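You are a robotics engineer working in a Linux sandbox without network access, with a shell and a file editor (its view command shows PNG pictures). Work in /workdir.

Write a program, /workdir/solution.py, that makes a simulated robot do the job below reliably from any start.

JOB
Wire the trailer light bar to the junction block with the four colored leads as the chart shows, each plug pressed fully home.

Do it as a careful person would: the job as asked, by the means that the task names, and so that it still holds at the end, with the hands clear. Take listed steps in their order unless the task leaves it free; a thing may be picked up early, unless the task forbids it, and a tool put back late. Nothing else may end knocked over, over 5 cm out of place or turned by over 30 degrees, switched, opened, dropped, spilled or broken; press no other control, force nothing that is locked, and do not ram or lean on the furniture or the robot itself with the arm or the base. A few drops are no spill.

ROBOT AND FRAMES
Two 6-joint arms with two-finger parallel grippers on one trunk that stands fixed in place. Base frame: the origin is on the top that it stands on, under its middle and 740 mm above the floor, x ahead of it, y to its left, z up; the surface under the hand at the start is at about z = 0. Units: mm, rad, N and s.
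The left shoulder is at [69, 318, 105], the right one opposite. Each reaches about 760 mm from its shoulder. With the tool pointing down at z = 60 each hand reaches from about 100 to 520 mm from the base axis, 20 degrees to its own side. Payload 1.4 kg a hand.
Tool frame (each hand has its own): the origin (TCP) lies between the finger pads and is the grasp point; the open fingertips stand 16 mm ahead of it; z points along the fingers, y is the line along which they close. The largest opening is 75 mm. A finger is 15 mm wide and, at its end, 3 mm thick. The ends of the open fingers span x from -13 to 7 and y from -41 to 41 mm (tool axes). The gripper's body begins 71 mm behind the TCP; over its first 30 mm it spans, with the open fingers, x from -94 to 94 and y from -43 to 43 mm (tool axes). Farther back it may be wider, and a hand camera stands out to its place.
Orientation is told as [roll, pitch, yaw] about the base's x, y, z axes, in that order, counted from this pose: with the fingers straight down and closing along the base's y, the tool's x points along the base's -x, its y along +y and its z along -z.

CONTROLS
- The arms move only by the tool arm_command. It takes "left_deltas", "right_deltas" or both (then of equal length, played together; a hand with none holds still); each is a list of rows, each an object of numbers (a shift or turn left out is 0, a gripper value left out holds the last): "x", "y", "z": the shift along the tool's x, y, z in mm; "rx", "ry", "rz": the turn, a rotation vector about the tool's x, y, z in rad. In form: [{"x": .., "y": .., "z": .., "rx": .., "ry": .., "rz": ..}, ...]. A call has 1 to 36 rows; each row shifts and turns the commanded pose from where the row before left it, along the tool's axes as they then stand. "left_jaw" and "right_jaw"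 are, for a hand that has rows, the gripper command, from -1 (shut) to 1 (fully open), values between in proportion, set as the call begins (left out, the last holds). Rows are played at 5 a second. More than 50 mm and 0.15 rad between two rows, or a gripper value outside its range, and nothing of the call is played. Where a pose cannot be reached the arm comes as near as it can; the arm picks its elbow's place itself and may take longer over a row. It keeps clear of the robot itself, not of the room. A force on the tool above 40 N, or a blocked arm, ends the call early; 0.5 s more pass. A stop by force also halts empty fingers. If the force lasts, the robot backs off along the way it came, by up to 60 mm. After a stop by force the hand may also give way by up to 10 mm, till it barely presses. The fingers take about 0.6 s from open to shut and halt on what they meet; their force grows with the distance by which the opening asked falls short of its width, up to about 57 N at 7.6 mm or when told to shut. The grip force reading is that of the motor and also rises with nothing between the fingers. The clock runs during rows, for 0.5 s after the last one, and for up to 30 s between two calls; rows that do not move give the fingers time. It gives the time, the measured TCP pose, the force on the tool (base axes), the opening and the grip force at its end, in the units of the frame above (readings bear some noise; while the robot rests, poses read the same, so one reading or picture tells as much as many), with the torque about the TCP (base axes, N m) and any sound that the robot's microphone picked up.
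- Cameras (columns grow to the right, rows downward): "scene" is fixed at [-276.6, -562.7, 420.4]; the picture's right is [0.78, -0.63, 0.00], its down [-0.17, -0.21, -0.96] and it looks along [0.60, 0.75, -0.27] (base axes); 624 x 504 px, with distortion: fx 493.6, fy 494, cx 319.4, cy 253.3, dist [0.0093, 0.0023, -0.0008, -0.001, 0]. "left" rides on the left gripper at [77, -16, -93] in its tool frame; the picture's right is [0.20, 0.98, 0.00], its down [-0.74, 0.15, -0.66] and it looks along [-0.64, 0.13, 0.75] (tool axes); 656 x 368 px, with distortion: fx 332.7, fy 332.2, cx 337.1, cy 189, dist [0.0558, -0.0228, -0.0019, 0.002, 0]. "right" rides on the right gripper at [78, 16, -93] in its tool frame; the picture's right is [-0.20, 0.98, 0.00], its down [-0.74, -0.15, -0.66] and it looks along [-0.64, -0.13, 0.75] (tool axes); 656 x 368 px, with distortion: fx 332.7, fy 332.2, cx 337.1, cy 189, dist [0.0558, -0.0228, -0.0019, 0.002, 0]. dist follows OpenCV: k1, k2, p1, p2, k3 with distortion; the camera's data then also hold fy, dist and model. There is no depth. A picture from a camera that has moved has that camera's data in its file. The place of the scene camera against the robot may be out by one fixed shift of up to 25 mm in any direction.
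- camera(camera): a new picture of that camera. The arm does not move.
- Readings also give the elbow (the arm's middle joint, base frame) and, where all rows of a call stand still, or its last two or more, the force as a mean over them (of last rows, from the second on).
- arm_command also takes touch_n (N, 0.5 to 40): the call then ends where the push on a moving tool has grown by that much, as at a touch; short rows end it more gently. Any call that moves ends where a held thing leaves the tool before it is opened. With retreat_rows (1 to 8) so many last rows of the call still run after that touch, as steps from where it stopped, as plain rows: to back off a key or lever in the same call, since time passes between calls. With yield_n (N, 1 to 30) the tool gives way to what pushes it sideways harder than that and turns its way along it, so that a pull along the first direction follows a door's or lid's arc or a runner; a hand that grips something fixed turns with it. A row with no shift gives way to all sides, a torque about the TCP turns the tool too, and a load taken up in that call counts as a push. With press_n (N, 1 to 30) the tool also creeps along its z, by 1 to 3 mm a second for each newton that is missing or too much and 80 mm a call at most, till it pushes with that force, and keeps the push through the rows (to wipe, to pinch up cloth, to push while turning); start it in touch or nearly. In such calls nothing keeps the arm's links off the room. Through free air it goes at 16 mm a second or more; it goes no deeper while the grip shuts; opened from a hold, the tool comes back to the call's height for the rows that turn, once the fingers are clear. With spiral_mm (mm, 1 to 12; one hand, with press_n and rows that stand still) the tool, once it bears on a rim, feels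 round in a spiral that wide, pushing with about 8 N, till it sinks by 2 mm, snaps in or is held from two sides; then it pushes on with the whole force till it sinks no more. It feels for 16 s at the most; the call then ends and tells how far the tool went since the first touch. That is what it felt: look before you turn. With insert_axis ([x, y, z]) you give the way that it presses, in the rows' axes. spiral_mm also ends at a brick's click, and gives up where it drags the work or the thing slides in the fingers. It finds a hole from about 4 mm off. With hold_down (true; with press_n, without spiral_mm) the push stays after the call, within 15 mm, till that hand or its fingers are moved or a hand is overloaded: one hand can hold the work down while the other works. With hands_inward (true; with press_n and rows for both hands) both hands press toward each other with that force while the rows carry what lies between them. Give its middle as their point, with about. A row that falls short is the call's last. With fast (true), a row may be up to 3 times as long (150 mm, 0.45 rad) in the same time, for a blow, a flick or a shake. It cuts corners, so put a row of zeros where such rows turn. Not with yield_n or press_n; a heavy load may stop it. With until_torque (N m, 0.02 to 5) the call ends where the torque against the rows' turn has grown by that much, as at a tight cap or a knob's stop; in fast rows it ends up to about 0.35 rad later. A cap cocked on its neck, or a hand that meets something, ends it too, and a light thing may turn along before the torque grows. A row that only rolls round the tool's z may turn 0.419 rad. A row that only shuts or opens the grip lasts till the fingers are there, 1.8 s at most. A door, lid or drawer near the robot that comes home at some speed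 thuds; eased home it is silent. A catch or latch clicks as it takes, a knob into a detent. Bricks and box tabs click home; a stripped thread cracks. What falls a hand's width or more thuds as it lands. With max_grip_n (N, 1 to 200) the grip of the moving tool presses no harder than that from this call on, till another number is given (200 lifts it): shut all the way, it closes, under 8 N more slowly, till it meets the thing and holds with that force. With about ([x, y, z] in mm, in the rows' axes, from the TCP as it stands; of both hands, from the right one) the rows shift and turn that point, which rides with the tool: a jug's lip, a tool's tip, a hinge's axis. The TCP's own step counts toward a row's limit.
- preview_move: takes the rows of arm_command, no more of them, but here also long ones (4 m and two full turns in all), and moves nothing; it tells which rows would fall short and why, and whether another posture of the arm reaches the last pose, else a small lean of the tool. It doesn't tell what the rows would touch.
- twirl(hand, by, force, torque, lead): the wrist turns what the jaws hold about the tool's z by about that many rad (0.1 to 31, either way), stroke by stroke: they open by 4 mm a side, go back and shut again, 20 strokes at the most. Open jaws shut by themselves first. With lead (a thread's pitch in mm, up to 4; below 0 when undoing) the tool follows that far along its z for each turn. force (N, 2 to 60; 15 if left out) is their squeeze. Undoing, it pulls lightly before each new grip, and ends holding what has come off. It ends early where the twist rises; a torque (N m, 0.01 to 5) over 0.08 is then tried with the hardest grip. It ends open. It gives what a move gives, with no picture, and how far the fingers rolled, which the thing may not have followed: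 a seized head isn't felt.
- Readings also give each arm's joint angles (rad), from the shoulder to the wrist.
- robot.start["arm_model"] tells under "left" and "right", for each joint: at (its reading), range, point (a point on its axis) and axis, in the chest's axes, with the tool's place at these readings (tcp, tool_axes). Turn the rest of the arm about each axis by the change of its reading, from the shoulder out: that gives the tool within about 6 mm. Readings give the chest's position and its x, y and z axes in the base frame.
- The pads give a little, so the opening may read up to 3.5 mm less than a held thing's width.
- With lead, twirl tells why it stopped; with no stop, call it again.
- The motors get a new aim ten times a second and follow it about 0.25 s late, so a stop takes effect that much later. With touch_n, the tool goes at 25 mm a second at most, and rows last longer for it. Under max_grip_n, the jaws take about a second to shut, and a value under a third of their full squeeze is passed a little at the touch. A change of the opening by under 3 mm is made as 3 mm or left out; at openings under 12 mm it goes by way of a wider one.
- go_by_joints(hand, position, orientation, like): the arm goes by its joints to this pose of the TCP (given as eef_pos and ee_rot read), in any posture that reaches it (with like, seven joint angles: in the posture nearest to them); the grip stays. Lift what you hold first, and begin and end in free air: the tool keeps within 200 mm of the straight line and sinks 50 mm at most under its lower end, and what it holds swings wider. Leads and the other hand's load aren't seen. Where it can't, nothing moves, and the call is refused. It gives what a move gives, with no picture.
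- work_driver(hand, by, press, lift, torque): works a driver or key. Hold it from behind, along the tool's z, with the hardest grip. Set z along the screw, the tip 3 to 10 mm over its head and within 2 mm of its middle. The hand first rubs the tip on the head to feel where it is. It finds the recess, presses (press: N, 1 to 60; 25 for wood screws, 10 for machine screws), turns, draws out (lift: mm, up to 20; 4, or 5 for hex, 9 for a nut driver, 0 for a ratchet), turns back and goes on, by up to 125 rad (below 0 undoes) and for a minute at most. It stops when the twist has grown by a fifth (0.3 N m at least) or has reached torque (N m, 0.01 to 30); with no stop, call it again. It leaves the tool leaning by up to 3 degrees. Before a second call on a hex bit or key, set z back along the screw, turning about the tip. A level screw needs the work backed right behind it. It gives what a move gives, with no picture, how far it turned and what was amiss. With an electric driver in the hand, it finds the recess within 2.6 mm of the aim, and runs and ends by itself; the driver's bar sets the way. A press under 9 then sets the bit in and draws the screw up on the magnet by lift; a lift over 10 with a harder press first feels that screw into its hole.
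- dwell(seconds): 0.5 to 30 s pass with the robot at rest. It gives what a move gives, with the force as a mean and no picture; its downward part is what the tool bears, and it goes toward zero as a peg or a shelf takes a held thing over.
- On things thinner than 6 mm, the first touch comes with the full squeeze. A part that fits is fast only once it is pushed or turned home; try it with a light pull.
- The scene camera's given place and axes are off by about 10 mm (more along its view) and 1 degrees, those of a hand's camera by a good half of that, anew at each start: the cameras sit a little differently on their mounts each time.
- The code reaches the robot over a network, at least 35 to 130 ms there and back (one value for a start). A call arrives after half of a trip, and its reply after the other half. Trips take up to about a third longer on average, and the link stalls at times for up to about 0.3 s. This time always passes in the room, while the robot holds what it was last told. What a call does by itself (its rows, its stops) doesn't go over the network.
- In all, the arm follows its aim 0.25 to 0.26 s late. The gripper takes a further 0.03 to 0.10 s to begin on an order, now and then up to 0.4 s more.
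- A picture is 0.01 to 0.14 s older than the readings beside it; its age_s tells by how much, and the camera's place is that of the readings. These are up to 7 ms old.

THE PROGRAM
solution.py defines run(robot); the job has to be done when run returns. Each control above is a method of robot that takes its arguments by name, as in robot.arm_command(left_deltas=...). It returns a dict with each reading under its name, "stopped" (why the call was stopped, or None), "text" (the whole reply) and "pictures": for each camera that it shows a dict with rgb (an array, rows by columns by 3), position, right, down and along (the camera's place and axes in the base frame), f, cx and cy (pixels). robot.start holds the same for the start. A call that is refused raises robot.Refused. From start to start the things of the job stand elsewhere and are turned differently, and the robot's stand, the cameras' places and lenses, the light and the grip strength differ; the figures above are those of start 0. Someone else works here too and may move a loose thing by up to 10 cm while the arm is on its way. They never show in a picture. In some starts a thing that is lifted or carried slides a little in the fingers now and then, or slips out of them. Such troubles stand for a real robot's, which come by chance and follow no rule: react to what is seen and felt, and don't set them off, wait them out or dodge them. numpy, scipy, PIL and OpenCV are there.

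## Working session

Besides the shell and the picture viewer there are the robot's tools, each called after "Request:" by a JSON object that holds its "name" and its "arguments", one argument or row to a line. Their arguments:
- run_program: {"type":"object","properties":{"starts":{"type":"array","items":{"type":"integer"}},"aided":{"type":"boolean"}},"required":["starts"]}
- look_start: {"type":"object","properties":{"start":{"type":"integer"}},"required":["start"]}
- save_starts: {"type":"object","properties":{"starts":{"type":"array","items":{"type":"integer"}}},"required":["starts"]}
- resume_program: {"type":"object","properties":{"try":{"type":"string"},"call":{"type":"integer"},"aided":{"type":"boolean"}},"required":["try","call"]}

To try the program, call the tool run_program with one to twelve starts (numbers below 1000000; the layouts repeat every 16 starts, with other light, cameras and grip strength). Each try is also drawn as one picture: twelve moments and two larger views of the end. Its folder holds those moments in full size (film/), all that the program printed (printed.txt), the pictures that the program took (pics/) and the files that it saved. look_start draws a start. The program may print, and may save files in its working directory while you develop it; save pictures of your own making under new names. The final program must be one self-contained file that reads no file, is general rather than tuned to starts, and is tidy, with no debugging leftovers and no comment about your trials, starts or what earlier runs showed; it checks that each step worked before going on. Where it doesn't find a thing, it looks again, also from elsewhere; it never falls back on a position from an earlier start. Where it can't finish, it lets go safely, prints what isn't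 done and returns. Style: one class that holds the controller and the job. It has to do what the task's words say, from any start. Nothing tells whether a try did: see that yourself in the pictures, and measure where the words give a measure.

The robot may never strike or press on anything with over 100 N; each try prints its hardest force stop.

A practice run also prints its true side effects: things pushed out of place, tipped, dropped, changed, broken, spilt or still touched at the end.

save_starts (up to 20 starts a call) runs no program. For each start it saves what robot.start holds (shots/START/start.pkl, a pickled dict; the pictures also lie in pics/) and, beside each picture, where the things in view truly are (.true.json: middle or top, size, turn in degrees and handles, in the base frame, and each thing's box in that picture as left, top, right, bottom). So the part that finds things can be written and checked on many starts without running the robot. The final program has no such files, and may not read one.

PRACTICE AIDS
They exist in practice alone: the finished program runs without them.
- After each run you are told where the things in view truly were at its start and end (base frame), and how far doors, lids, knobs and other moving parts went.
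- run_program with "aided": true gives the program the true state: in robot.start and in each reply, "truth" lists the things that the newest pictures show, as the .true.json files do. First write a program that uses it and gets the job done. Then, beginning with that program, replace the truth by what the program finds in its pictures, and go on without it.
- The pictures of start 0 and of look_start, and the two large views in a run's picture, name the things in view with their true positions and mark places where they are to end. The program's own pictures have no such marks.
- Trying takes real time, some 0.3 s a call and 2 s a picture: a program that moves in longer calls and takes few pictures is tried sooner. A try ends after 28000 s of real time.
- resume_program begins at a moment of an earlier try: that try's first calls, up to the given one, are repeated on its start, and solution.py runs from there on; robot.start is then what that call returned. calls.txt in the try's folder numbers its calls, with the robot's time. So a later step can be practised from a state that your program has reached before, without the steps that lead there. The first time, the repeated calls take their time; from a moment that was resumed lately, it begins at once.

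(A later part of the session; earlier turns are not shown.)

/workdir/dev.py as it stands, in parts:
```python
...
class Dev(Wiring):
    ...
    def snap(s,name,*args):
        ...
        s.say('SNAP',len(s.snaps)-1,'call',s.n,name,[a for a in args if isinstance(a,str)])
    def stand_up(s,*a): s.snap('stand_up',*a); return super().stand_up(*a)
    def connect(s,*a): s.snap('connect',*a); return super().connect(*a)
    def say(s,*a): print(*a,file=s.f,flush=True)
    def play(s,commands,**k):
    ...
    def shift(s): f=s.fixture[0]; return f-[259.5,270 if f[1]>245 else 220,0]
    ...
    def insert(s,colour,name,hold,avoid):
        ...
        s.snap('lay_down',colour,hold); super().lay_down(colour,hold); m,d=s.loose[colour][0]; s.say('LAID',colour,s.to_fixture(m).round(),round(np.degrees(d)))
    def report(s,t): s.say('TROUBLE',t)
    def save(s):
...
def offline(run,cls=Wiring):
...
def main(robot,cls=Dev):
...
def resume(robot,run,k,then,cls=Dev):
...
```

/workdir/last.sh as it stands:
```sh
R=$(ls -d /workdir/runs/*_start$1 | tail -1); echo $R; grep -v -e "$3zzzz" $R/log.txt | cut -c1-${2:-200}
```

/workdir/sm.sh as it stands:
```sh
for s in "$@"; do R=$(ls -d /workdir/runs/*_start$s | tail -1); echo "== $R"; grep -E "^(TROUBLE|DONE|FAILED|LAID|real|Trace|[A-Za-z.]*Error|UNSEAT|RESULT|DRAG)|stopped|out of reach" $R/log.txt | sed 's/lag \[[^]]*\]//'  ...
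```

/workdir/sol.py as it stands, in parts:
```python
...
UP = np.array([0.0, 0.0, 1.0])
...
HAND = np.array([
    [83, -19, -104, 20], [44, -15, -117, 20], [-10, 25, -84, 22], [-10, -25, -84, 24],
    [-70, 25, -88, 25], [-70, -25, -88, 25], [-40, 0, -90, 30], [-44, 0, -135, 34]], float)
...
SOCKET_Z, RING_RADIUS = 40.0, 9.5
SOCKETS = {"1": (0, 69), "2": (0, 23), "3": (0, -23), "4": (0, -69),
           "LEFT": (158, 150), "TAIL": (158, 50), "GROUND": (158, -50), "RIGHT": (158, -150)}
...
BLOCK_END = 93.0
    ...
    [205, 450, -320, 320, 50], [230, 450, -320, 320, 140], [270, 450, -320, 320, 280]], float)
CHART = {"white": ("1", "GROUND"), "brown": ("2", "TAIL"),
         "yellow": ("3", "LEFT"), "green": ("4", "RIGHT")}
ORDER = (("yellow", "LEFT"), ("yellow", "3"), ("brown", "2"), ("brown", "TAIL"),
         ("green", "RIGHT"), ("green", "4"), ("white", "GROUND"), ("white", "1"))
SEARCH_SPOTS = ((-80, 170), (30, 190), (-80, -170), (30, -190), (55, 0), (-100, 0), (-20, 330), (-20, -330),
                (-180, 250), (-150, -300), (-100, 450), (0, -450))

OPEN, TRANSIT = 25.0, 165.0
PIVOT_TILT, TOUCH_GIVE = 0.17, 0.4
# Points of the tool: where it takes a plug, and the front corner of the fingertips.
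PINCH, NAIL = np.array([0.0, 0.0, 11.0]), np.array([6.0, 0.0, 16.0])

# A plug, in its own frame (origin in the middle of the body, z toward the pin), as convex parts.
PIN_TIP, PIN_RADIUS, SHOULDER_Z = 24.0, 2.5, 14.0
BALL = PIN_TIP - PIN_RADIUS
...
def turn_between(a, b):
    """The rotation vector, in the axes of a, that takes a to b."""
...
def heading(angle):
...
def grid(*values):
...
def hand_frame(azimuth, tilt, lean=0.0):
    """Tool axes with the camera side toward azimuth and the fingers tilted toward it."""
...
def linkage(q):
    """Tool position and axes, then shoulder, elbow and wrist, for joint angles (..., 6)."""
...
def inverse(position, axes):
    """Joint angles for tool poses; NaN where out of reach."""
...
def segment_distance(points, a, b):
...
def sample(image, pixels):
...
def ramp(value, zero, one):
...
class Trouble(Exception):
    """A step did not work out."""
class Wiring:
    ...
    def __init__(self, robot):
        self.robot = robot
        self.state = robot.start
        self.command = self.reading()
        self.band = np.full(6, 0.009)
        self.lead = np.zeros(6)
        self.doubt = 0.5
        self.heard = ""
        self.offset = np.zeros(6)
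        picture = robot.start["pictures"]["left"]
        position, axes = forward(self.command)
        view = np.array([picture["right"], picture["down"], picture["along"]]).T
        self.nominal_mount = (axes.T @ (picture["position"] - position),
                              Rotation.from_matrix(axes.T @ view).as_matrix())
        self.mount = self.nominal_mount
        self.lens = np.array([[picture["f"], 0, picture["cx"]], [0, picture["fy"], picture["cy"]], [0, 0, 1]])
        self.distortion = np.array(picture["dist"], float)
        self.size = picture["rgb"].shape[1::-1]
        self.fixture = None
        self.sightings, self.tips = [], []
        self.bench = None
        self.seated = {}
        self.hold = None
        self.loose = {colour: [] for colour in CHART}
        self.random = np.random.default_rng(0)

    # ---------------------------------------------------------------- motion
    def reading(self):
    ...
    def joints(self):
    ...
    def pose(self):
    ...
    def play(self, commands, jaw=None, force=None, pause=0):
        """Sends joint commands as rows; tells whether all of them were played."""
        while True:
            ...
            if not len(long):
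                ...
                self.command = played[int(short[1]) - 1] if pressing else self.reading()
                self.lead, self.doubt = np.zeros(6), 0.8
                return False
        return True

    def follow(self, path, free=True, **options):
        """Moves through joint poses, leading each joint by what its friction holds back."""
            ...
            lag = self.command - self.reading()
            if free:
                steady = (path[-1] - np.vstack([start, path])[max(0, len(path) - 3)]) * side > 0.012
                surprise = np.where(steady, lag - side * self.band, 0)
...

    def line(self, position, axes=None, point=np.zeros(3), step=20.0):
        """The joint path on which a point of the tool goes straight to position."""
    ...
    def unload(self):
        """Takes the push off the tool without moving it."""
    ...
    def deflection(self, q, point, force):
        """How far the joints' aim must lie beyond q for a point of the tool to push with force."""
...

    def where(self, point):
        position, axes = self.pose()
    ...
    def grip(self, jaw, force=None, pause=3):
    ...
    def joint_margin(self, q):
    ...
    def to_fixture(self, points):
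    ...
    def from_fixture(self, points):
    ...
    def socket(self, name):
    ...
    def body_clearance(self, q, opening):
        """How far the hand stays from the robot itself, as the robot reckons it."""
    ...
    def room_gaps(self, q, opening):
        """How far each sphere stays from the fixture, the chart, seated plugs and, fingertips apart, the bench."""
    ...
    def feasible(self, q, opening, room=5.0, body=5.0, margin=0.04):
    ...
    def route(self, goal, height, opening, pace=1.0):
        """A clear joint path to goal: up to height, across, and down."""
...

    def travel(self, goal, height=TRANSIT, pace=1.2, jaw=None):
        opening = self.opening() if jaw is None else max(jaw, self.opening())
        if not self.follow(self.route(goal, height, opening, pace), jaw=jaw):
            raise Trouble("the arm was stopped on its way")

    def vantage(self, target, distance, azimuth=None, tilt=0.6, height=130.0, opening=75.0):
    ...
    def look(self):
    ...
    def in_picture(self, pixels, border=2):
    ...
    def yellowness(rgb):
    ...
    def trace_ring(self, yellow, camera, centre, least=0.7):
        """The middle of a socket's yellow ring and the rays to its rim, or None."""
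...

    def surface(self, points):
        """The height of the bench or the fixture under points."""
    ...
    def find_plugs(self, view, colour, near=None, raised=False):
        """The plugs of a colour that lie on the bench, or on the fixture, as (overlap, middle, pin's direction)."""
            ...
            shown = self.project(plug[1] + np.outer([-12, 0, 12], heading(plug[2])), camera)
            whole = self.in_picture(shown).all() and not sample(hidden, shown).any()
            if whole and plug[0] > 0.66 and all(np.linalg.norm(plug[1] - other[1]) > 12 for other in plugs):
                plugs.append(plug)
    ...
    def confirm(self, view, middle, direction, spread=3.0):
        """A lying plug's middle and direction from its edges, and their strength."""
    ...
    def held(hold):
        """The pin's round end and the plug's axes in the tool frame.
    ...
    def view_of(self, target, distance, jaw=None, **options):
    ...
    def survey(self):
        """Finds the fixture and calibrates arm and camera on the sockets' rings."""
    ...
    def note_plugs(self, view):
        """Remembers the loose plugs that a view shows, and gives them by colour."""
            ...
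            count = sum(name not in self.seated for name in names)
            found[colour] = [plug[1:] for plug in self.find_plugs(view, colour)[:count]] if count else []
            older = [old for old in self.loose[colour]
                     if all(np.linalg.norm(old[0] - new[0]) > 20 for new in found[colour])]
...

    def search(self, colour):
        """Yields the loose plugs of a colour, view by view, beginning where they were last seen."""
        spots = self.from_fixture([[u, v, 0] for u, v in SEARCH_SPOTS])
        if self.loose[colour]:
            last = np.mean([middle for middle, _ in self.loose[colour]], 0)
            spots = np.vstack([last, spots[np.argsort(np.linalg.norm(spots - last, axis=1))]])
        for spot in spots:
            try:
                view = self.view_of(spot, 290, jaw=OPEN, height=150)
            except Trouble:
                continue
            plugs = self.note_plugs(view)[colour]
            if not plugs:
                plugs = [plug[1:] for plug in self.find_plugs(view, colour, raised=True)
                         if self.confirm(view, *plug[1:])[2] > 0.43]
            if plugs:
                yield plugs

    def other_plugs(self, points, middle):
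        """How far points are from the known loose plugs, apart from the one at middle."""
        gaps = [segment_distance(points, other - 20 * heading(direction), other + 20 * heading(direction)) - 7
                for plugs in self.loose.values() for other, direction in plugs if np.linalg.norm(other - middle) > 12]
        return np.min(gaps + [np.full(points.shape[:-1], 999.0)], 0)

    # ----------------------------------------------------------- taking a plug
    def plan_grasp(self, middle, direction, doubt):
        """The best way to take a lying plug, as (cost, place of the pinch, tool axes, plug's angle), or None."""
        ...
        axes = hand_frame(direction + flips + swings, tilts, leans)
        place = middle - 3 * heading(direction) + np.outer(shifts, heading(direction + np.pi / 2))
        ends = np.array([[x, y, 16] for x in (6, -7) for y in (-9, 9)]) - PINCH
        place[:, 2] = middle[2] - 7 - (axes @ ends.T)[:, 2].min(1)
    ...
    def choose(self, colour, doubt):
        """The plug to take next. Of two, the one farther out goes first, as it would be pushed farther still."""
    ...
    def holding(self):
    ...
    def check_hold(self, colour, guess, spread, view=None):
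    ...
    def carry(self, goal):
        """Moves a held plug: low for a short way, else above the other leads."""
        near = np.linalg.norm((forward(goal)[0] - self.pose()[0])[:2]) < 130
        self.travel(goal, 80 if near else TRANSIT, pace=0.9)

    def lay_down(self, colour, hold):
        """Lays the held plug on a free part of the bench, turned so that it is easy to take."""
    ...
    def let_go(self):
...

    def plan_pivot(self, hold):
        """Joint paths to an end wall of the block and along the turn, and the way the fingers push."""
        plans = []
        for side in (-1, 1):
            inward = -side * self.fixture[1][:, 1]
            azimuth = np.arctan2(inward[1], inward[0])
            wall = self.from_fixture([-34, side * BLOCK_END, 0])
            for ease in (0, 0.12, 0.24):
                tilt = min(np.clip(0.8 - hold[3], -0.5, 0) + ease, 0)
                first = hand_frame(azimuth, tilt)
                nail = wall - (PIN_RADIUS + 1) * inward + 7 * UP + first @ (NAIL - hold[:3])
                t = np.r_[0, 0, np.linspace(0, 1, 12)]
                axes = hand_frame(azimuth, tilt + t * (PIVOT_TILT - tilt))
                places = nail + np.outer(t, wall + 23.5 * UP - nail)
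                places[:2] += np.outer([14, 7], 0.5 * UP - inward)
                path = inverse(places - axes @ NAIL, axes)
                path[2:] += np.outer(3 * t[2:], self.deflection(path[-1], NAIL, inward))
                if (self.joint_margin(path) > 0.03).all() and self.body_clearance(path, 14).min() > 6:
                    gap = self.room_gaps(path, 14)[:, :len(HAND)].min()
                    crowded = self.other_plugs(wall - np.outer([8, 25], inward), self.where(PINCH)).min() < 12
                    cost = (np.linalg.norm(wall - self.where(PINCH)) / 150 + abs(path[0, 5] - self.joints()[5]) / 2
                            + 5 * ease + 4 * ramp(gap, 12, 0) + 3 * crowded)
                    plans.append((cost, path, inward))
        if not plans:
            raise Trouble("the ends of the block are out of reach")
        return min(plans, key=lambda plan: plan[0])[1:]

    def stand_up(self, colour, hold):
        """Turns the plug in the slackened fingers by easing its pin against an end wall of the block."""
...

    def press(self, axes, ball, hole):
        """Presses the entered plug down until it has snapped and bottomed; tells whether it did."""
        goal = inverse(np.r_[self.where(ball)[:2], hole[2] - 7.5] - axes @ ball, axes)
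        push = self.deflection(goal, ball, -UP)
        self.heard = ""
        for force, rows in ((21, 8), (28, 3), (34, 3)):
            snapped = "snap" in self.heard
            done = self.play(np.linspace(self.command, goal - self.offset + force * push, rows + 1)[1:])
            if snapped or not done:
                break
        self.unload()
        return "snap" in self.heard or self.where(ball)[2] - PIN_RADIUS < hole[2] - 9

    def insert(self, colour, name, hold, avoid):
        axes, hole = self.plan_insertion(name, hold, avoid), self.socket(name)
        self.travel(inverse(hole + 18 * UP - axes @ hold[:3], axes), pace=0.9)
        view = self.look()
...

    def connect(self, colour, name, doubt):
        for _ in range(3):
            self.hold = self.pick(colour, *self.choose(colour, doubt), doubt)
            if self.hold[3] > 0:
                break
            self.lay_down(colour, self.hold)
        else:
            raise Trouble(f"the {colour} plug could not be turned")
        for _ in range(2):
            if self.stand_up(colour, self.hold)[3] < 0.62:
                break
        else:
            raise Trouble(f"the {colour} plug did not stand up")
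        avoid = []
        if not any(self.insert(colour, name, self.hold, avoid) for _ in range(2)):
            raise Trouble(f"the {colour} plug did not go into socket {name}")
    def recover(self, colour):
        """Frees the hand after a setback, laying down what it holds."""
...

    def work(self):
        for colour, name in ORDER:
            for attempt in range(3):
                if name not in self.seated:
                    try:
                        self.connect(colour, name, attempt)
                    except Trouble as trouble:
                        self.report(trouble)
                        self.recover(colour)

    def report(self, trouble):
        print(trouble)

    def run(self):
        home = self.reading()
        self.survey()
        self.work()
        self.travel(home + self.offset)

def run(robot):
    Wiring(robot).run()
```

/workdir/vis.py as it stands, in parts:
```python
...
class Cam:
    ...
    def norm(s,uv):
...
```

View /workdir/tmp/m.png

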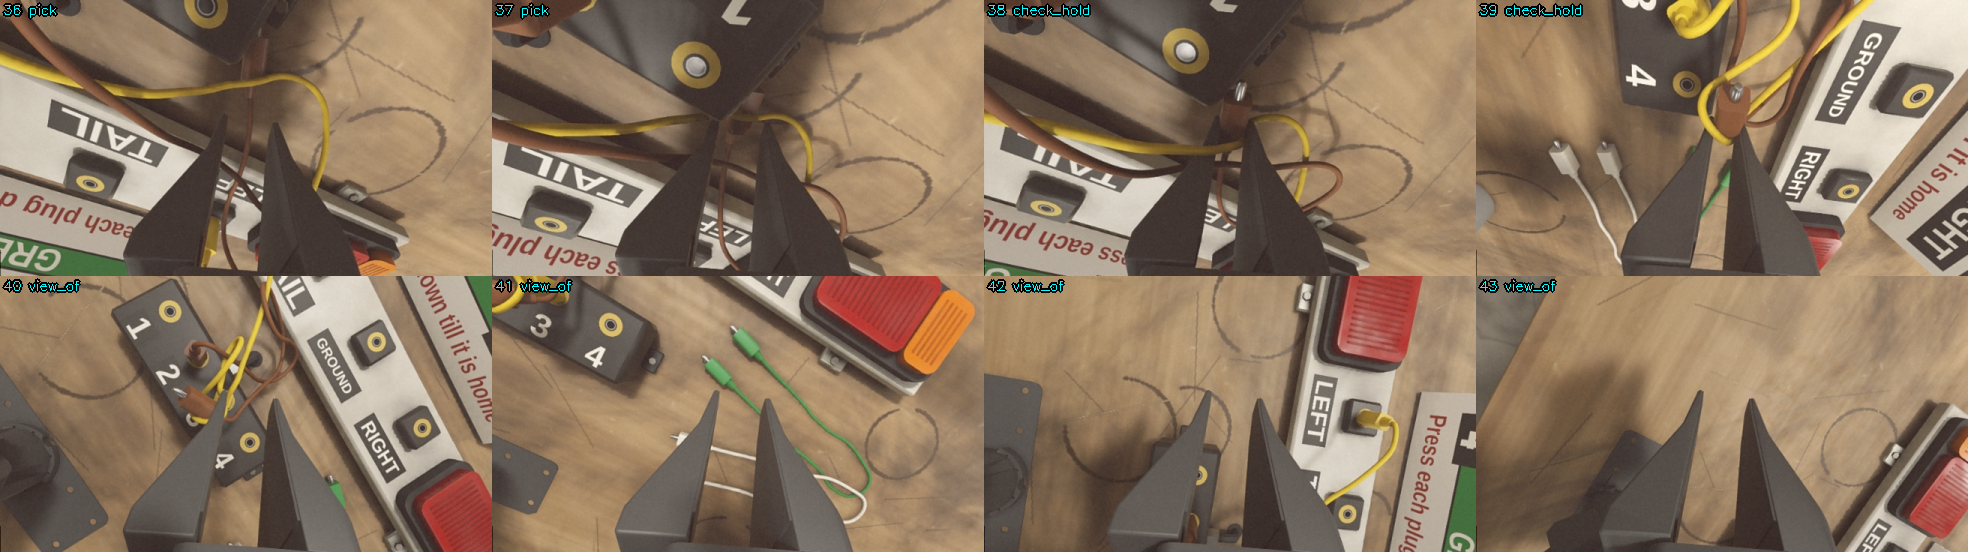

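```bash
cd /workdir; awk '/SNAP 15 /,/SNAP 19 /' runs/018_start17/log.txt | grep "^   \." | cut -c1-125; python - <<'EOF'
from dev import *
w,V=offline('runs/018_start17')
for i in range(38,53): print(i,V[i]['q'],V[i]['lag'])
print(V[40]['offset'])
print([ (j['range']) for j in w.robot.start['arm_model']['left']['joints']] if 'joints' in w.robot.start['arm_model']['left'] else w.robot.start['arm_model']['left'])
EOF
```

```text
   . 11 travel<carry t 313.1 p [243.2 225.6  85.8] lag [   5.   35.   57.  -78. -301.  114.] F [20.8, 13.0, 8.2] o 13.1 58.6 
   . 9 lay_down<lay_down t 315.5 p [254.7 241.6  85.5] lag [0. 0. 0. 0. 0. 0.] F [2.4, -1.2, 3.1] o 13.1 59.3 ["left hand out
   . 1 unload<let_go t 316.3 p [255.6 239.2  84.5] lag [ 1. -0.  5. 10.  5. -5.] F [2.3, 0.2, 2.9] o 13.1 59.1 
   . 1 grip<let_go t 317.6 p [250.9 239.2  82.3] lag [ -1.  -1.   5.  -1.  30. -22.] F [1.9, 0.5, 2.6] o 25.3 1.8 
   . 13 travel<view_of t 318.9 p [241.6 242.2 133.7] lag [0. 0. 0. 0. 0. 0.] F [0.3, -0.8, -1.1] o 25.1 0.2 ['left hand out o
   . 8 travel<view_of t 322.7 p [287.1 231.1 148.9] lag [  1.  18.  18. -17.  20. -22.] F [-0.6, 0.2, 0.4] o 25.1 0.1 
   . 27 travel<view_of t 326.2 p [288.3 244.4 173.2] lag [0. 0. 0. 0. 0. 0.] F [-0.9, 1.2, -0.9] o 25.1 0.0 ['left hand out o
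   . 6 travel<view_of t 328.2 p [283.1  80.2 157.1] lag [20. -2. 31. -8. -9. -9.] F [0.8, -1.8, 0.8] o 25.1 0.0 
   . 11 travel<view_of t 332.6 p [295.5 402.7 151.3] lag [  9.  33.  13. -24.  22.  16.] F [-0.4, -1.0, 0.5] o 25.1 0.0 
   . 10 travel<view_of t 337.2 p [101.4 484.4 165.6] lag [  8.  -4.  31. -19.   6. -45.] F [2.2, -1.2, 1.3] o 25.1 0.1 
   . 12 travel<pick t 343.8 p [402.5 536.5 113.4] lag [ -4.  10.  27. -29.  14.  13.] F [1.4, 0.2, 1.8] o 25.1 0.0 
   . 2 pick<pick t 346.3 p [397.3 540.8  90.8] lag [-13. -10.  12. -19.  14.   0.] F [1.2, -0.4, 0.2] o 25.1 0.0 
   . 1 pick<pick t 348.8 p [396.  542.1  81.4] lag [-10.  21.  13. -18.  12.  14.] F [0.7, 0.5, 1.0] o 25.1 0.0 
   . 3 pick<pick t 350.0 p [394.3 541.7  69.4] lag [-10.  19.  38. -51.  11.  13.] F [3.0, -1.6, 7.3] o 25.1 0.1 
   . 1 grip<pick t 356.6 p [392.9 541.7  70. ] lag [-11.  21.  34. -53.   4.  11.] F [1.5, -2.5, 7.1] o 19.6 13.8 
   . 3 pick<pick t 357.8 p [395.1 543.3 112.7] lag [ -7. -14.  -2.  -6.  -0.   1.] F [3.0, 1.0, 0.6] o 0.0 1.9 
   . 1 unload<let_go t 358.7 p [394.5 541.4 113.4] lag [ -3.  -1.   4. -12.   2.   5.] F [-2.0, -0.9, -1.1] o 0.0 1.9 
   . 1 grip<let_go t 360.0 p [395.2 541.2 114.6] lag [ -4.  -2.  11. -17.   3.   5.] F [-1.8, -1.5, -1.4] o 25.1 0.1 
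   . 13 travel<view_of t 363.4 p [234.5 385.4 192.8] lag [37. -4. 27. 13. 27. 45.] F [0.7, 1.3, 0.8] o 25.1 0.0 
   . 5 travel<view_of t 366.8 p [294.6 430.9 160.6] lag [ -5.  12.  20. -20.  14.   3.] F [0.1, -0.6, 2.5] o 25.1 0.2 
   . 27 travel<view_of t 381.3 p [194.6 432.9 169. ] lag [ -1. -23.  36. -15.  -9.  22.] F [1.4, 0.4, -0.5] o 25.1 0.2 
   . 7 travel<view_of t 385.6 p [311.2 323.  153.3] lag [ -7.   5.  24. -27.  -2.   4.] F [-0.2, 1.4, 1.6] o 25.1 0.0 
   . 20 travel<pick t 393.8 p [258.9 244.7 173. ] lag [0. 0. 0. 0. 0. 0.] F [-0.4, 0.7, 0.2] o 25.1 0.0 ['left hand out of re
   . 1 unload<let_go t 394.6 p [258.9 244.7 173.1] lag [ 0. -0.  0. -0.  0.  0.] F [-0.9, 0.7, -0.7] o 25.1 0.0 
   . 1 grip<let_go t 395.8 p [259.1 244.7 173.3] lag [-0. -0.  1. -0.  0. -0.] F [0.2, 0.6, -0.2] o 25.1 0.0 
   . 8 travel<view_of t 398.0 p [341.6 124.  176.6] lag [ -7.  20.  -1.  -8. -21.   9.] F [-1.2, 0.2, 0.1] o 25.1 0.1 
   . 23 travel<pick t 410.9 p [323.9  84.2  62.4] lag [-13.  28. -22.  -1.  11. -14.] F [0.5, 0.3, 0.6] o 25.1 0.1 
   . 2 pick<pick t 413.0 p [328.4  82.8  38.1] lag [-16.  17.  10. -21.  16. -11.] F [0.2, -1.4, 0.8] o 25.1 0.1 
   . 1 pick<pick t 415.1 p [334.4  79.4  34.3] lag [-10.  14.  -6. -21.  16.  -1.] F [-2.0, 2.4, -0.1] o 25.1 0.1 
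   . 4 pick<pick t 416.4 p [332.4  84.5  21.6] lag [ -9.  31.  19. -36.  12.  -7.] F [-1.2, -1.0, 4.0] o 25.1 0.1 
   . 1 grip<pick t 418.8 p [330.8  85.4  21. ] lag [-11.  30.  16. -40.  14.  -6.] F [-0.4, -1.9, 4.8] o 14.5 8.7 
   . 3 pick<pick t 420.0 p [333.7  83.4  60.6] lag [ -7. -13.   6. -14.  15.  -2.] F [-0.3, 0.4, -1.3] o 14.5 8.6 
38 [-0.339  0.158  1.975  1.104  1.576  0.107] [-0.004 -0.003 -0.022  0.026 -0.02   0.003]
39 [ 0.559  0.106  1.847  1.343  1.609 -1.051] [ 0.011  0.02  -0.026  0.022  0.021  0.012]
40 [ 0.906 -0.119  2.117  1.427  2.232 -1.324] [ 0.001  0.023  0.028 -0.027  0.01  -0.015]
41 [ 1.176  0.047  1.836  1.353  2.089 -1.636] [ 0.01   0.019  0.031 -0.025 -0.008 -0.013]
42 [ 0.152 -0.062  2.053  1.403  2.236 -1.376] [-0.001  0.033  0.022 -0.027  0.014  0.015]
43 [-0.712 -0.72   2.313  1.435  2.04  -1.957] [ 0.002 -0.011  0.03  -0.019  0.    -0.033]
44 [-0.422  0.603  1.144  1.47   1.789 -1.133] [-0.001  0.014  0.027 -0.029  0.008  0.014]
45 [-0.431  0.564  1.299  1.335  1.799 -1.171] [-0.011 -0.012  0.016 -0.021  0.012 -0.003]
46 [ 0.169 -0.675  2.193  1.471  2.035 -1.818] [ 0.034 -0.006  0.026  0.014  0.025  0.039]
47 [-0.056 -0.251  2.086  1.297  2.068 -1.861] [-0.005  0.012  0.02  -0.02   0.013  0.002]
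48 [-1.337 -0.523  2.153  1.478  1.198  1.418] [-0.002 -0.023  0.035 -0.015 -0.009  0.02 ]
49 [-0.686 -0.213  2.183  1.306  0.858  1.548] [-0.006  0.007  0.024 -0.026 -0.002  0.004]
50 [0.19  0.113 1.682 1.415 1.054 1.548] [ 0.003  0.017 -0.02  -0.019 -0.011  0.007]
51 [ 0.988  0.588  1.507  1.412  2.029 -0.784] [-0.013  0.021  0.004 -0.012  0.011 -0.014]
52 [ 0.981  0.621  1.55   1.323  2.028 -0.808] [-0.012  0.017  0.014 -0.02   0.016 -0.009]
[-0.    -0.003 -0.007 -0.102  0.006  0.022]
{'at': [-1.02346, 0.03246, 0.0, 1.77762, 1.34687, 1.5783, -1.0191], 'range': [[-2.58309, 3.01942], [-1.53589, 2.05949], [0.0, 0.0], [0.03491, 3.05433], [-1.53589, 1.53589], [0.03491, 3.10669], [-2.05949, 2.05949]], 'point': [[60.0, 300.0, -40.9], [70.4, 317.1, 0.0], [70.4, 317.1, 0.0], [74.9, 324.4, 263.9], [206.2, 539.8, 264.1], [226.1, 572.5, 189.5], [205.0, 538.5, 154.9]], 'axis': [[0.0, 0.0, -1.0], [-0.8539, 0.5205, 0.0], [0.0, 0.0, 0.0], [-0.8539, 0.5205, 0.0], [-0.8539, 0.5205, 0.0], [0.5204, 0.8538, -0.0152], [0.0144, 0.0091, 0.9999]], 'slides': [False, False, False, False, False, False, False], 'tcp': [159.2, 537.1, 24.5], 'tool_axes': [[-0.9999, -0.0041, 0.0145], [-0.0043, 1.0, -0.009], [-0.0144, -0.0091, -0.9999]]}
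```

```bash
cd /workdir; cat > solution.py <<'EOF'
import sys; sys.path.insert(0,'/workdir')
from dev import *
def wiggle(w):
    q=w.command.copy(); L=[]
    for s in (1,-1):
        w.play(np.array([q+s*0.05*np.array([1,-1,1,-1,1,1]),q]),pause=2); L.append(w.command-w.reading())
    w.say('DRIFT',(500*(L[0]+L[1])).round(1))
def sync(w):
    s=w.state; t=s['t']; q=w.reading()
    w.state=w.robot.go_by_joints(hand='left',position=list(s['left_eef_pos']),orientation=list(s['left_ee_rot']),like=list(s['left_joint angles']))
    w.command=q; w.say('SYNC',w.state['t']-t,w.state['text'][:900])
def then(w,colour,hold):
    w.travel(np.array([-0.5,0.3,1.5,1.2,1.57,0.]))
    wiggle(w)
    w.command=w.command+0.02
    wiggle(w)
    sync(w)
    wiggle(w)
    q=w.command.copy()
    for a in np.arange(1.46,1.62,0.02):
        q[3]=a; ok=w.play(q[None],pause=1); w.say(round(a,2),w.reading(),ok)
        if not ok: break
    sync(w)
    w.follow(np.array([-0.5,0.3,1.5,1.2,1.57,0.]))
    wiggle(w)
def run(robot): resume(robot,'018_start17',4,then)
EOF
```

```text
(no output)
```

Request:
{"name": "resume_program", "arguments": {
  "try": "018_start17",
  "call": 56
}}

```text
start 17: the program ran to its end; ended at 129 s after 18 calls; force stops 0; side effects: bar lead yellow a is still touched; picture: runs/021_start17/film.png
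truly, at the start (base frame, mm): white lamp lead middle [191.0, -41.0, 4.0]; white bullet plug middle [145.0, 84.0, 7.0], turned 14.0 degrees; white bullet plug middle [187.0, 91.0, 7.0], turned 18.0 degrees; brown lamp lead middle [132.0, 559.0, 3.0]; brown bullet plug middle [186.0, 438.0, 7.0], turned -176.0 degrees; brown bullet plug middle [221.0, 461.0, 7.0], turned 75.0 degrees; yellow lamp lead middle [287.0, 560.0, 3.0]; yellow bullet plug middle [264.0, 429.0, 7.0], turned 126.0 degrees; yellow bullet plug middle [306.0, 429.0, 7.0], turned 152.0 degrees; green lamp lead middle [258.0, -29.0, 3.0]
truly, at the end (base frame, mm): white lamp lead middle [191.0, -41.0, 4.0]; white bullet plug middle [145.0, 84.0, 7.0], turned 14.0 degrees; white bullet plug middle [187.0, 91.0, 7.0], turned 18.0 degrees; brown lamp lead middle [132.0, 559.0, 3.0]; brown bullet plug middle [186.0, 438.0, 7.0], turned -176.0 degrees; brown bullet plug middle [221.0, 461.0, 7.0], turned -58.0 degrees; yellow lamp lead middle [451.0, 508.0, 86.0]; yellow bullet plug middle [334.0, 463.0, 109.0], turned 146.0 degrees; yellow bullet plug middle [416.0, 420.0, 54.0], turned -110.0 degrees; green lamp lead middle [258.0, -29.0, 3.0]; light bar chart middle [596.0, 253.0, 133.0], turned -91.0 degrees
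```

```bash
cd /workdir; sh last.sh 17 260 | grep -v wiggle
```

```text
/workdir/runs/021_start17
   . 11 travel<then t 109.5 p [359.2 461.8 116.9] lag [  3.  -5.   8.  -6.   8. -10.] F [3.4, 1.8, 2.1] o 16.6 16.4 
DRIFT [ 1.2 -2.5 -1.2  0.3  2.9 -2.1]
DRIFT [21.2 20.1 17.4 19.3 24.9 19.7]
SYNC 0.7000000000000028 t: 115.7
left_eef_pos: [335.0, 450.3, 114.6]
left_ee_rot: [-0.007, -0.019, 0.47]
left_ft_force: [0.0, -0.9, -0.1]
left_moment: [0.0, -0.02, 0.0]
left_opening: 16.6
left_gripper_force: 15.6
left_joint angles: [-0.501, 0.311, 0.0, 1.503, 1.309, 1.562, -0.031]
left_elbow: [148.1, 347.9, 356.1]
right_eef_pos: [397.5, -295.3, 124.3]
right_ee_rot: [0.005, 0.014, -0.003]
right_ft_force: [0.9, -0.1, 0.3]
right_moment: [0.03, 0.0, 0.04]
right_opening: 75.0
right_gripper_force: 0.3
right_joint angles: [0.009, 0.445, 0.0, 1.285, 1.426, 1.566, 0.012]
right_elbow: [194.2, -299.0, 342.9]
chest position: [0.3, 0.0, 105.0]
chest axes: [[1.0, 0.0, 0.0], [0.0, 1.0, 0.0], [0.0, 0.0, 1.0]]
DRIFT [-1.8  2.2 -5.7 -1.2 -0.1 -1. ]
   . 1 then<resume t 119.9 p [327.6 446.6 116.8] lag [ 4. -9.  2.  7.  5.  0.] F [1.9, 1.2, 0.1] o 16.6 15.8 
1.46 [-0.503  0.317  1.503  1.453  1.559 -0.031] True
   . 1 then<resume t 120.8 p [323.5 444.3 117.7] lag [ 3. -9.  2.  7.  4.  0.] F [1.4, 0.4, -0.8] o 16.6 15.5 
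1.48 [-0.502  0.317  1.503  1.473  1.559 -0.031] True
   . 1 then<resume t 121.8 p [320.2 442.5 118.7] lag [ 4. -8.  2. 13.  5.  0.] F [2.1, 0.5, 0.0] o 16.6 16.2 
1.5 [-0.503  0.316  1.504  1.487  1.559 -0.031] True
   . 1 then<resume t 122.8 p [315.6 440.  119.9] lag [ 4. -6. -1. 13.  5.  2.] F [0.2, 1.2, -0.1] o 16.6 16.0 
1.52 [-0.503  0.315  1.506  1.507  1.558 -0.033] True
   . 1 then<resume t 123.8 p [311.4 437.6 120.9] lag [ 4. -3. -5. 17.  7.  2.] F [1.4, 1.2, 0.9] o 16.6 15.7 
1.54 [-0.503  0.312  1.511  1.523  1.557 -0.033] True
   . 1 then<resume t 124.5 p [311.6 437.7 120.8] lag [0. 0. 0. 0. 0. 0.] F [1.8, 1.2, 0.5] o 16.6 15.6 ['left hand out of reach, approached as far as the arm can: row 1 (row 1: joint 4 at its end (1 is at the shoulder); short by 5.0 mm and 0.017 rad)']
1.56 [-0.503  0.312  1.511  1.522  1.557 -0.033] False
SYNC 0.7999999999999972 t: 125.3
left_eef_pos: [289.9, 425.8, 126.9]
left_ee_rot: [-0.021, 0.202, 0.47]
left_ft_force: [-0.3, 0.4, -0.1]
left_moment: [-0.02, 0.04, 0.0]
left_opening: 16.6
left_gripper_force: 15.7
left_joint angles: [-0.503, 0.314, 0.0, 1.508, 1.522, 1.557, -0.033]
left_elbow: [149.0, 348.9, 356.0]
right_eef_pos: [397.5, -295.3, 124.3]
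right_ee_rot: [0.005, 0.014, -0.003]
right_ft_force: [-0.1, 0.1, -0.9]
right_moment: [-0.01, 0.01, 0.05]
right_opening: 75.0
right_gripper_force: 0.1
right_joint angles: [0.009, 0.445, 0.0, 1.285, 1.426, 1.566, 0.012]
right_elbow: [194.2, -299.0, 342.9]
chest position: [0.3, 0.0, 105.0]
chest axes: [[1.0, 0.0, 0.0], [0.0, 1.0, 0.0], [0.0, 0.0, 1.0]]
   . 1 then<resume t 126.3 p [357.9 462.7 114.5] lag [  2. -12. -12.  -8.   0.   8.] F [0.1, -0.1, -0.4] o 16.6 15.7 
DRIFT [-1.7 -1.4 -4.6  0.5 -2.4 -3.2]
real time 41 calls 54 band [6.335 9.306 9.574 5.537 8.255 6.392]
```

```bash
cd /workdir; python - <<'EOF'
import re
def sub(path,old,new,cnt=1):
    s=open(path).read(); assert s.count(old)>=1,(path,old); open(path,'w').write(s.replace(old,new,cnt))
B='parts/b_motion.py'; E='parts/e_job.py'; A='parts/a_head.py'; D='parts/d_plugs.py'
sub(B,'''        self.doubt = 0.5
''','''        self.doubt = 0.5
        self.adrift = False
''')
sub(B,'''        self.loose = {colour: [] for colour in CHART}
''','''        self.loose = {colour: [] for colour in CHART}
        self.phantoms = []
''')
sub(B,'''                self.lead, self.doubt = np.zeros(6), 0.8
                return False
        return True
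''','''                self.lead, self.adrift = np.zeros(6), True
                return False
        return True

    def anchor(self):
        """Makes the robot's commanded pose known again after a call was cut short."""
        here = self.reading()
        try:
            self.state = self.robot.go_by_joints(
                hand="left", position=list(self.state["left_eef_pos"]), orientation=list(self.state["left_ee_rot"]),
                like=list(self.state["left_joint angles"]))
        except self.robot.Refused:
            return
        self.command, self.lead, self.doubt, self.adrift = here, np.zeros(6), 0.3, False
''')
sub(B,'''    def where(self, point):''','''    def push(self, place, axes, point, force, rows):
        """Pushes a point of the tool down on place with that force."""
        goal = inverse(place - axes @ point, axes)
        aim = goal - self.offset + force * self.deflection(goal, point, -UP)
        return self.play(np.linspace(self.command, aim, rows + 1)[1:])

    def where(self, point):''')
sub(B,'''    def travel(self, goal, height=TRANSIT, pace=1.2, jaw=None):
        opening = self.opening() if jaw is None else max(jaw, self.opening())
        if not self.follow(self.route(goal, height, opening, pace), jaw=jaw):
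            raise Trouble("the arm was stopped on its way")
''','''    def travel(self, goal, height=TRANSIT, jaw=None):
        """Goes to goal; with a plug in hand it goes in stages, and back again if a lead pulls."""
        if self.adrift:
            self.anchor()
        opening = self.opening() if jaw is None else max(jaw, self.opening())
        start, path = self.joints(), self.route(goal, height, opening, 1.2 if self.hold is None else 0.9)
        stages = 1 if self.hold is None else (len(path) + 4) // 5
        for stage in np.array_split(np.arange(len(path)), stages):
            done = self.follow(path[stage], jaw=jaw)
            if self.hold is not None and not self.holding():
                raise Trouble("the plug slipped out on the way")
            if self.force() > SNAG_FORCE:
                self.follow(np.vstack([start, path[:stage[-1]]])[::-1], free=False)
                raise Trouble("a lead caught on the way")
            if not done:
                raise Trouble("the arm was stopped on its way")
''')
sub(B,'''            if free:
''','''            if free and self.force() < 6:
''')
sub(A,'''OPEN, TRANSIT = 25.0, 165.0
''','''OPEN, TRANSIT, SNAG_FORCE = 25.0, 165.0, 11.0
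''')
sub(A,'''PINCH, NAIL = np.array([0.0, 0.0, 11.0]), np.array([6.0, 0.0, 16.0])
''','''PINCH, NAIL = np.array([0.0, 0.0, 11.0]), np.array([6.0, 0.0, 16.0])
UPRIGHT = np.array([1.2, 0.0, 35.5, 0.42])
''')
sub(D,'''            whole = self.in_picture(shown).all() and not sample(hidden, shown).any()
''','''            whole = self.in_picture(shown).all() and not sample(hidden, shown).any() and self.clear_of_arm(view, plug[1])
''')
sub(D,'''    def surface(self, points):''','''    def clear_of_arm(self, view, point):
        """Tells whether the camera sees point past the robot's own upper arm."""
        shoulder, elbow = linkage(view["q"])[2:4]
        ray = np.linspace(self.camera(view)[0], point, 40)
        return segment_distance(ray, shoulder - 30 * UP, elbow).min() > 42

    def surface(self, points):''')

s=open(E).read()
def swap(name,new):
    global s
    m=re.search(r'    def '+name+r'\(.*?(?=\n    (?:def |# ---|@static)|\Z)',s,re.S); assert m,name
    s=s[:m.start()]+new.strip('\n')+'\n'+s[m.end():]
swap('search','''
    def search(self, colour):
        """Yields the loose plugs of a colour, view by view: first those on the bench, then those on the fixture."""
        spots = self.from_fixture([[u, v, 0] for u, v in SEARCH_SPOTS])
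        for name in CHART[colour]:
            if name in self.seated:
                spots = spots[np.linalg.norm(spots - self.socket(name), axis=1) < LEAD_LENGTH + 60]
        if self.loose[colour]:
            last = np.mean([middle for middle, _ in self.loose[colour]], 0)
            spots = np.vstack([last, spots[np.argsort(np.linalg.norm(spots - last, axis=1))]])
        views = []
        for spot in spots:
            try:
                views.append(self.view_of(spot, 290, jaw=OPEN, height=150))
            except Trouble:
                continue
            yield self.note_plugs(views[-1])[colour]
        for view in views:
            plugs = [plug[1:] for plug in self.find_plugs(view, colour, raised=True)]
            yield [plug for plug in plugs if self.is_real(plug[0]) and self.confirm(view, *plug)[2] > 0.43]

    def is_real(self, middle):
        return all(np.linalg.norm(middle - phantom) > 15 for phantom in self.phantoms)
''')
s=s.replace('''            found[colour] = [plug[1:] for plug in self.find_plugs(view, colour)[:count]] if count else []
''','''            plugs = self.find_plugs(view, colour) if count else []
            found[colour] = [plug[1:] for plug in plugs if self.is_real(plug[1])][:count]
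''')
s=s.replace('''        place = middle - 3 * heading(direction) + np.outer(shifts, heading(direction + np.pi / 2))
''','''        place = (middle - np.outer(3 + 1.3 * ramp(tilts, 0.5, 0.1), heading(direction))
                 + np.outer(shifts, heading(direction + np.pi / 2)))
''')
swap('pick','''
    def approach(self, colour, middle, direction, doubt):
        """Comes down over a lying plug, looking at it twice on the way; gives its place and the grasp."""
        plan = self.plan_grasp(middle, direction, doubt)
        for rise in (50, 22):
            _, place, axes, _ = plan
            if rise == 50 or np.linalg.norm(turn_between(self.pose()[1], axes)) > 0.6:
                self.travel(inverse(place + rise * UP - axes @ PINCH, axes), jaw=OPEN)
            else:
                self.follow(self.line(place + rise * UP, axes, PINCH))
            view, raised = self.look(), middle[2] > 20
            plugs = self.find_plugs(view, colour, near=middle, raised=raised)
            plugs = [plug for plug in plugs if np.linalg.norm(plug[1] - middle) < 20]
            if plugs:
                _, middle, direction = plugs[0]
            else:
                *seen, strength = self.confirm(view, middle, direction)
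                if strength > (0.43 if raised else 0.33):
                    middle, direction = seen
                elif rise == 50:
                    self.phantoms.append(middle)
                    raise Trouble(f"the {colour} plug is not where it was")
            plan = self.plan_grasp(middle, direction, doubt)
            if plan is None:
                raise Trouble(f"the {colour} plug is out of reach")
        return middle, direction, *plan[1:]

    def close_on(self, axes):
        """Shuts the fingers on a plug. One that its twisted lead holds on edge is taken higher and pressed flat."""
        floor = self.where(PINCH)
        self.grip(0, force=14, pause=5)
        for lift in (4.5, 5.5):
            if self.holding() and self.opening() > FLAT:
                self.grip(OPEN, pause=1)
                self.follow(self.line(floor + lift * UP, axes, PINCH, step=2))
                self.grip(0, force=12, pause=5)
                self.push(floor, axes, PINCH, 17, rows=7)
                self.unload()
                self.grip(0, force=14)

    def pick(self, colour, middle, direction, doubt):
        """Takes a lying plug and lifts it backward, so that a lead that lies across it slides off."""
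        middle, direction, place, axes, angle = self.approach(colour, middle, direction, doubt)
        self.follow(self.line(place + 15 * UP, axes, PINCH))
        self.follow(self.line(place - 2.5 * UP, axes, PINCH, step=6), free=False)
        if self.where(PINCH)[2] > place[2] + 5.5:
            raise Trouble(f"the hand did not get down to the {colour} plug")
        self.close_on(axes)
        if not self.holding() or self.opening() > FLAT + 0.4:
            raise Trouble(f"the {colour} plug was not gripped squarely")
        self.loose[colour] = [plug for plug in self.loose[colour] if np.linalg.norm(plug[0] - middle) > 20]
        self.hold = np.r_[PINCH + (BALL + 3) * np.array([np.sin(angle), 0, np.cos(angle)]), angle]
        backs = place + 35 * UP - np.outer([25, 12, 0], heading(direction))
        free = self.feasible(inverse(backs - axes @ PINCH, axes), 14, room=6, body=4, margin=0.03)
        self.follow(self.line(backs[free.argmax() if free.any() else -1], axes, PINCH, step=12))
        if angle > 0:
            self.check_hold(colour, self.hold, [2.5, 0.5, 2.5, 0.14])
''')
s=s.replace("self.travel(goal, 80 if near else TRANSIT, pace=0.9)","self.travel(goal, 80 if near else TRANSIT)")
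s=s.replace("axes), pace=0.9)","axes))")
swap('plan_pivot','''
    def plan_pivot(self, hold):
        """A joint path to an end wall of the block and along the turn, that place, and the way the fingers push."""
        plans = []
        for side, u, ease in zip(*grid([-1, 1], [-34, 9], [0, 0.12, 0.24])):
            inward = -side * self.fixture[1][:, 1]
            azimuth = np.arctan2(inward[1], inward[0])
            wall = self.from_fixture([u, side * BLOCK_END, 0])
            tilt = min(np.clip(0.8 - hold[3], -0.5, 0) + ease, 0)
            nail = wall - (PIN_RADIUS + 1) * inward + 7 * UP + hand_frame(azimuth, tilt) @ (NAIL - hold[:3])
            t = np.r_[0, 0, np.linspace(0, 1, 12)]
            axes = hand_frame(azimuth, tilt + t * (PIVOT_TILT - tilt))
            places = nail + np.outer(t, wall + 23.5 * UP - nail)
            places[:2] += np.outer([14, 7], 0.5 * UP - inward)
            path = inverse(places - axes @ NAIL, axes)
            path[2:] += np.outer(3 * t[2:], self.deflection(path[-1], NAIL, inward))
            if (self.joint_margin(path) > 0.03).all() and self.body_clearance(path, 14).min() > 6:
                gap = self.room_gaps(path, 14)[:, :len(HAND)].min()
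                crowded = self.other_plugs(wall - np.outer([8, 25], inward), self.where(PINCH)).min() < 12
                cost = (np.linalg.norm(wall - self.where(PINCH)) / 80 + abs(path[0, 5] - self.joints()[5]) / 2
                        + 5 * ease + 4 * ramp(gap, 12, 0) + 2 * crowded + (u > 0))
                plans.append((cost, path, wall, inward))
        if not plans:
            raise Trouble("the ends of the block are out of reach")
        return min(plans, key=lambda plan: plan[0])[1:]
''')
swap('stand_up','''
    def stand_up(self, colour):
        """Turns the plug in the slackened fingers by easing its pin against an end wall of the block."""
        path, wall, inward = self.plan_pivot(self.hold)
        self.carry(path[0])
        self.follow(path[1:2], jaw=0, force=2, pause=5)
        harder = path[-1] + np.outer([1, 2, 2], self.deflection(path[-1], NAIL, inward))
        self.follow(np.vstack([path[2:], harder]), free=False)
        self.gap = (wall - self.where(NAIL)) @ inward
        unturned = ramp(self.gap, 4, 20)
        self.grip(0, force=200)
        self.unload()
        axes = hand_frame(np.arctan2(inward[1], inward[0]), 0)
        self.follow(self.line(self.where(NAIL) - 22 * inward + 36 * UP, axes, NAIL, step=12))
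        hold = self.check_hold(colour, UPRIGHT + unturned * (self.hold - UPRIGHT),
                               np.array([1.5, 0.5, 3, 0.13]) + unturned * np.array([3, 0, 2, 0.1]))
        ball, plug_axes = self.held(hold)
        return hold[3] < 0.62 and (ball - NAIL) @ plug_axes[:, 2] > BALL - SHOULDER_Z + 1.5
''')
swap('press','''
    def press(self, axes, ball, hole):
        """Presses the entered plug down until it has snapped and bottomed; tells whether it did."""
        bottom = np.r_[self.where(ball)[:2], hole[2] - (BALL - SHOULDER_Z)]
        self.heard = ""
        for force, rows in ((21, 8), (28, 3), (34, 3)):
            snapped = "snap" in self.heard
            if not self.push(bottom, axes, ball, force, rows) or snapped:
                break
        self.unload()
        return "snap" in self.heard or self.where(ball)[2] - PIN_RADIUS < hole[2] - 9
''')
swap('connect','''
    def connect(self, colour, name, doubt):
        for _ in range(3):
            self.pick(colour, *self.choose(colour, doubt), doubt)
            if self.hold[3] > 0:
                break
            self.lay_down(colour, self.hold)
        else:
            raise Trouble(f"the {colour} plug could not be turned")
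        if not any(self.stand_up(colour) for _ in range(2)):
            raise Trouble(f"the {colour} plug did not stand up")
        avoid = []
        if not any(self.insert(colour, name, self.hold, avoid) for _ in range(2)):
            raise Trouble(f"the {colour} plug did not go into socket {name}")
''')
swap('work','''
    def work(self):
        for colour, name in ORDER:
            for attempt in range(4):
                if name not in self.seated:
                    try:
                        self.connect(colour, name, min(attempt, 2))
                    except Trouble as trouble:
                        self.report(trouble)
                        self.recover(colour)

    def inspect(self):
        """Looks over all sockets; one whose whole ring shows is empty."""
        for u, v, azimuth in ((0, 0, 120), (158, 100, 130), (158, -100, -130), (0, 0, -120)):
            try:
                view = self.view_of(self.from_fixture([u, v, SOCKET_Z]), 300, jaw=75, azimuth=np.radians(azimuth),
                                    tilt=0.3, height=TRANSIT)
            except Trouble:
                continue
            yellow, camera = self.yellowness(view["rgb"]), self.camera(view)
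            for name in list(self.seated):
                if self.trace_ring(yellow, camera, self.socket(name), least=0.85) is not None:
                    self.report(f"socket {name} is empty again")
                    del self.seated[name]
''')
swap('run','''
    def run(self):
        home = self.reading()
        try:
            self.survey()
            for _ in range(3):
                self.phantoms = []
                self.work()
                self.inspect()
                if len(self.seated) == len(SOCKETS):
                    break
            self.travel(home + self.offset)
        except (Trouble, self.robot.Refused) as trouble:
            self.report(trouble)
            self.let_go()
        for colour, name in ORDER:
            if name not in self.seated:
                print(f"Not done: the {colour} plug is not in socket {name}.")
''')
open(E,'w').write(s)
sub(A,'''CHART = {''','''LEAD_LENGTH, FLAT = 470.0, 14.1
CHART = {''')
EOF
sh build.sh
python - <<'EOF'
s=open('/workdir/dev.py').read()
s=s.replace("def stand_up(s,*a): s.snap('stand_up',*a); return super().stand_up(*a)","def stand_up(s,*a): s.snap('stand_up',*a); r=super().stand_up(*a); s.say('  GAP',round(s.gap,1),r); return r")
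s=s.replace("    def report(s,t):","""    def inspect(s):
        s.snap('inspect'); n=len(s.views); super().inspect(); T={}
        for v in s.views[n:]:
            for t in v['truth']:
                if 'plug' in t['name']:
                    c=s.to_fixture(np.array(t['centre'])+s.shift()); k=min(SOCKETS,key=lambda k:np.hypot(*(c[:2]-SOCKETS[k])))
                    if np.hypot(*(c[:2]-SOCKETS[k]))<6 and c[2]<62: T[k]=(t['name'][0],t['centre'][2],t.get('tilt'))
        s.say('RESULT',len(s.seated),len(T),' '.join(f'{k}:{c}{z:.0f}/{t}' for k,(c,z,t) in sorted(T.items())),'t',s.state['t'])
    def close_on(s,axes):
        n=s.n; super().close_on(axes)
        if s.n>n+1: s.say('SQUARED',s.n-n,s.opening())
    def report(s,t):""")
open('/workdir/dev.py','w').write(s)
EOF
sed -i 's/UNSEAT|RESULT/UNSEAT|SQUARED|RESULT/' sm.sh
cat > stub.py <<'EOF'
import sys; sys.path.insert(0,'/workdir')
from dev import *
def run(robot): main(robot)
EOF
cp stub.py solution.py; python -c "import dev"; python -m pyflakes sol.py 2>&1 | head
```

```text
python3.13: No module named pyflakes
```

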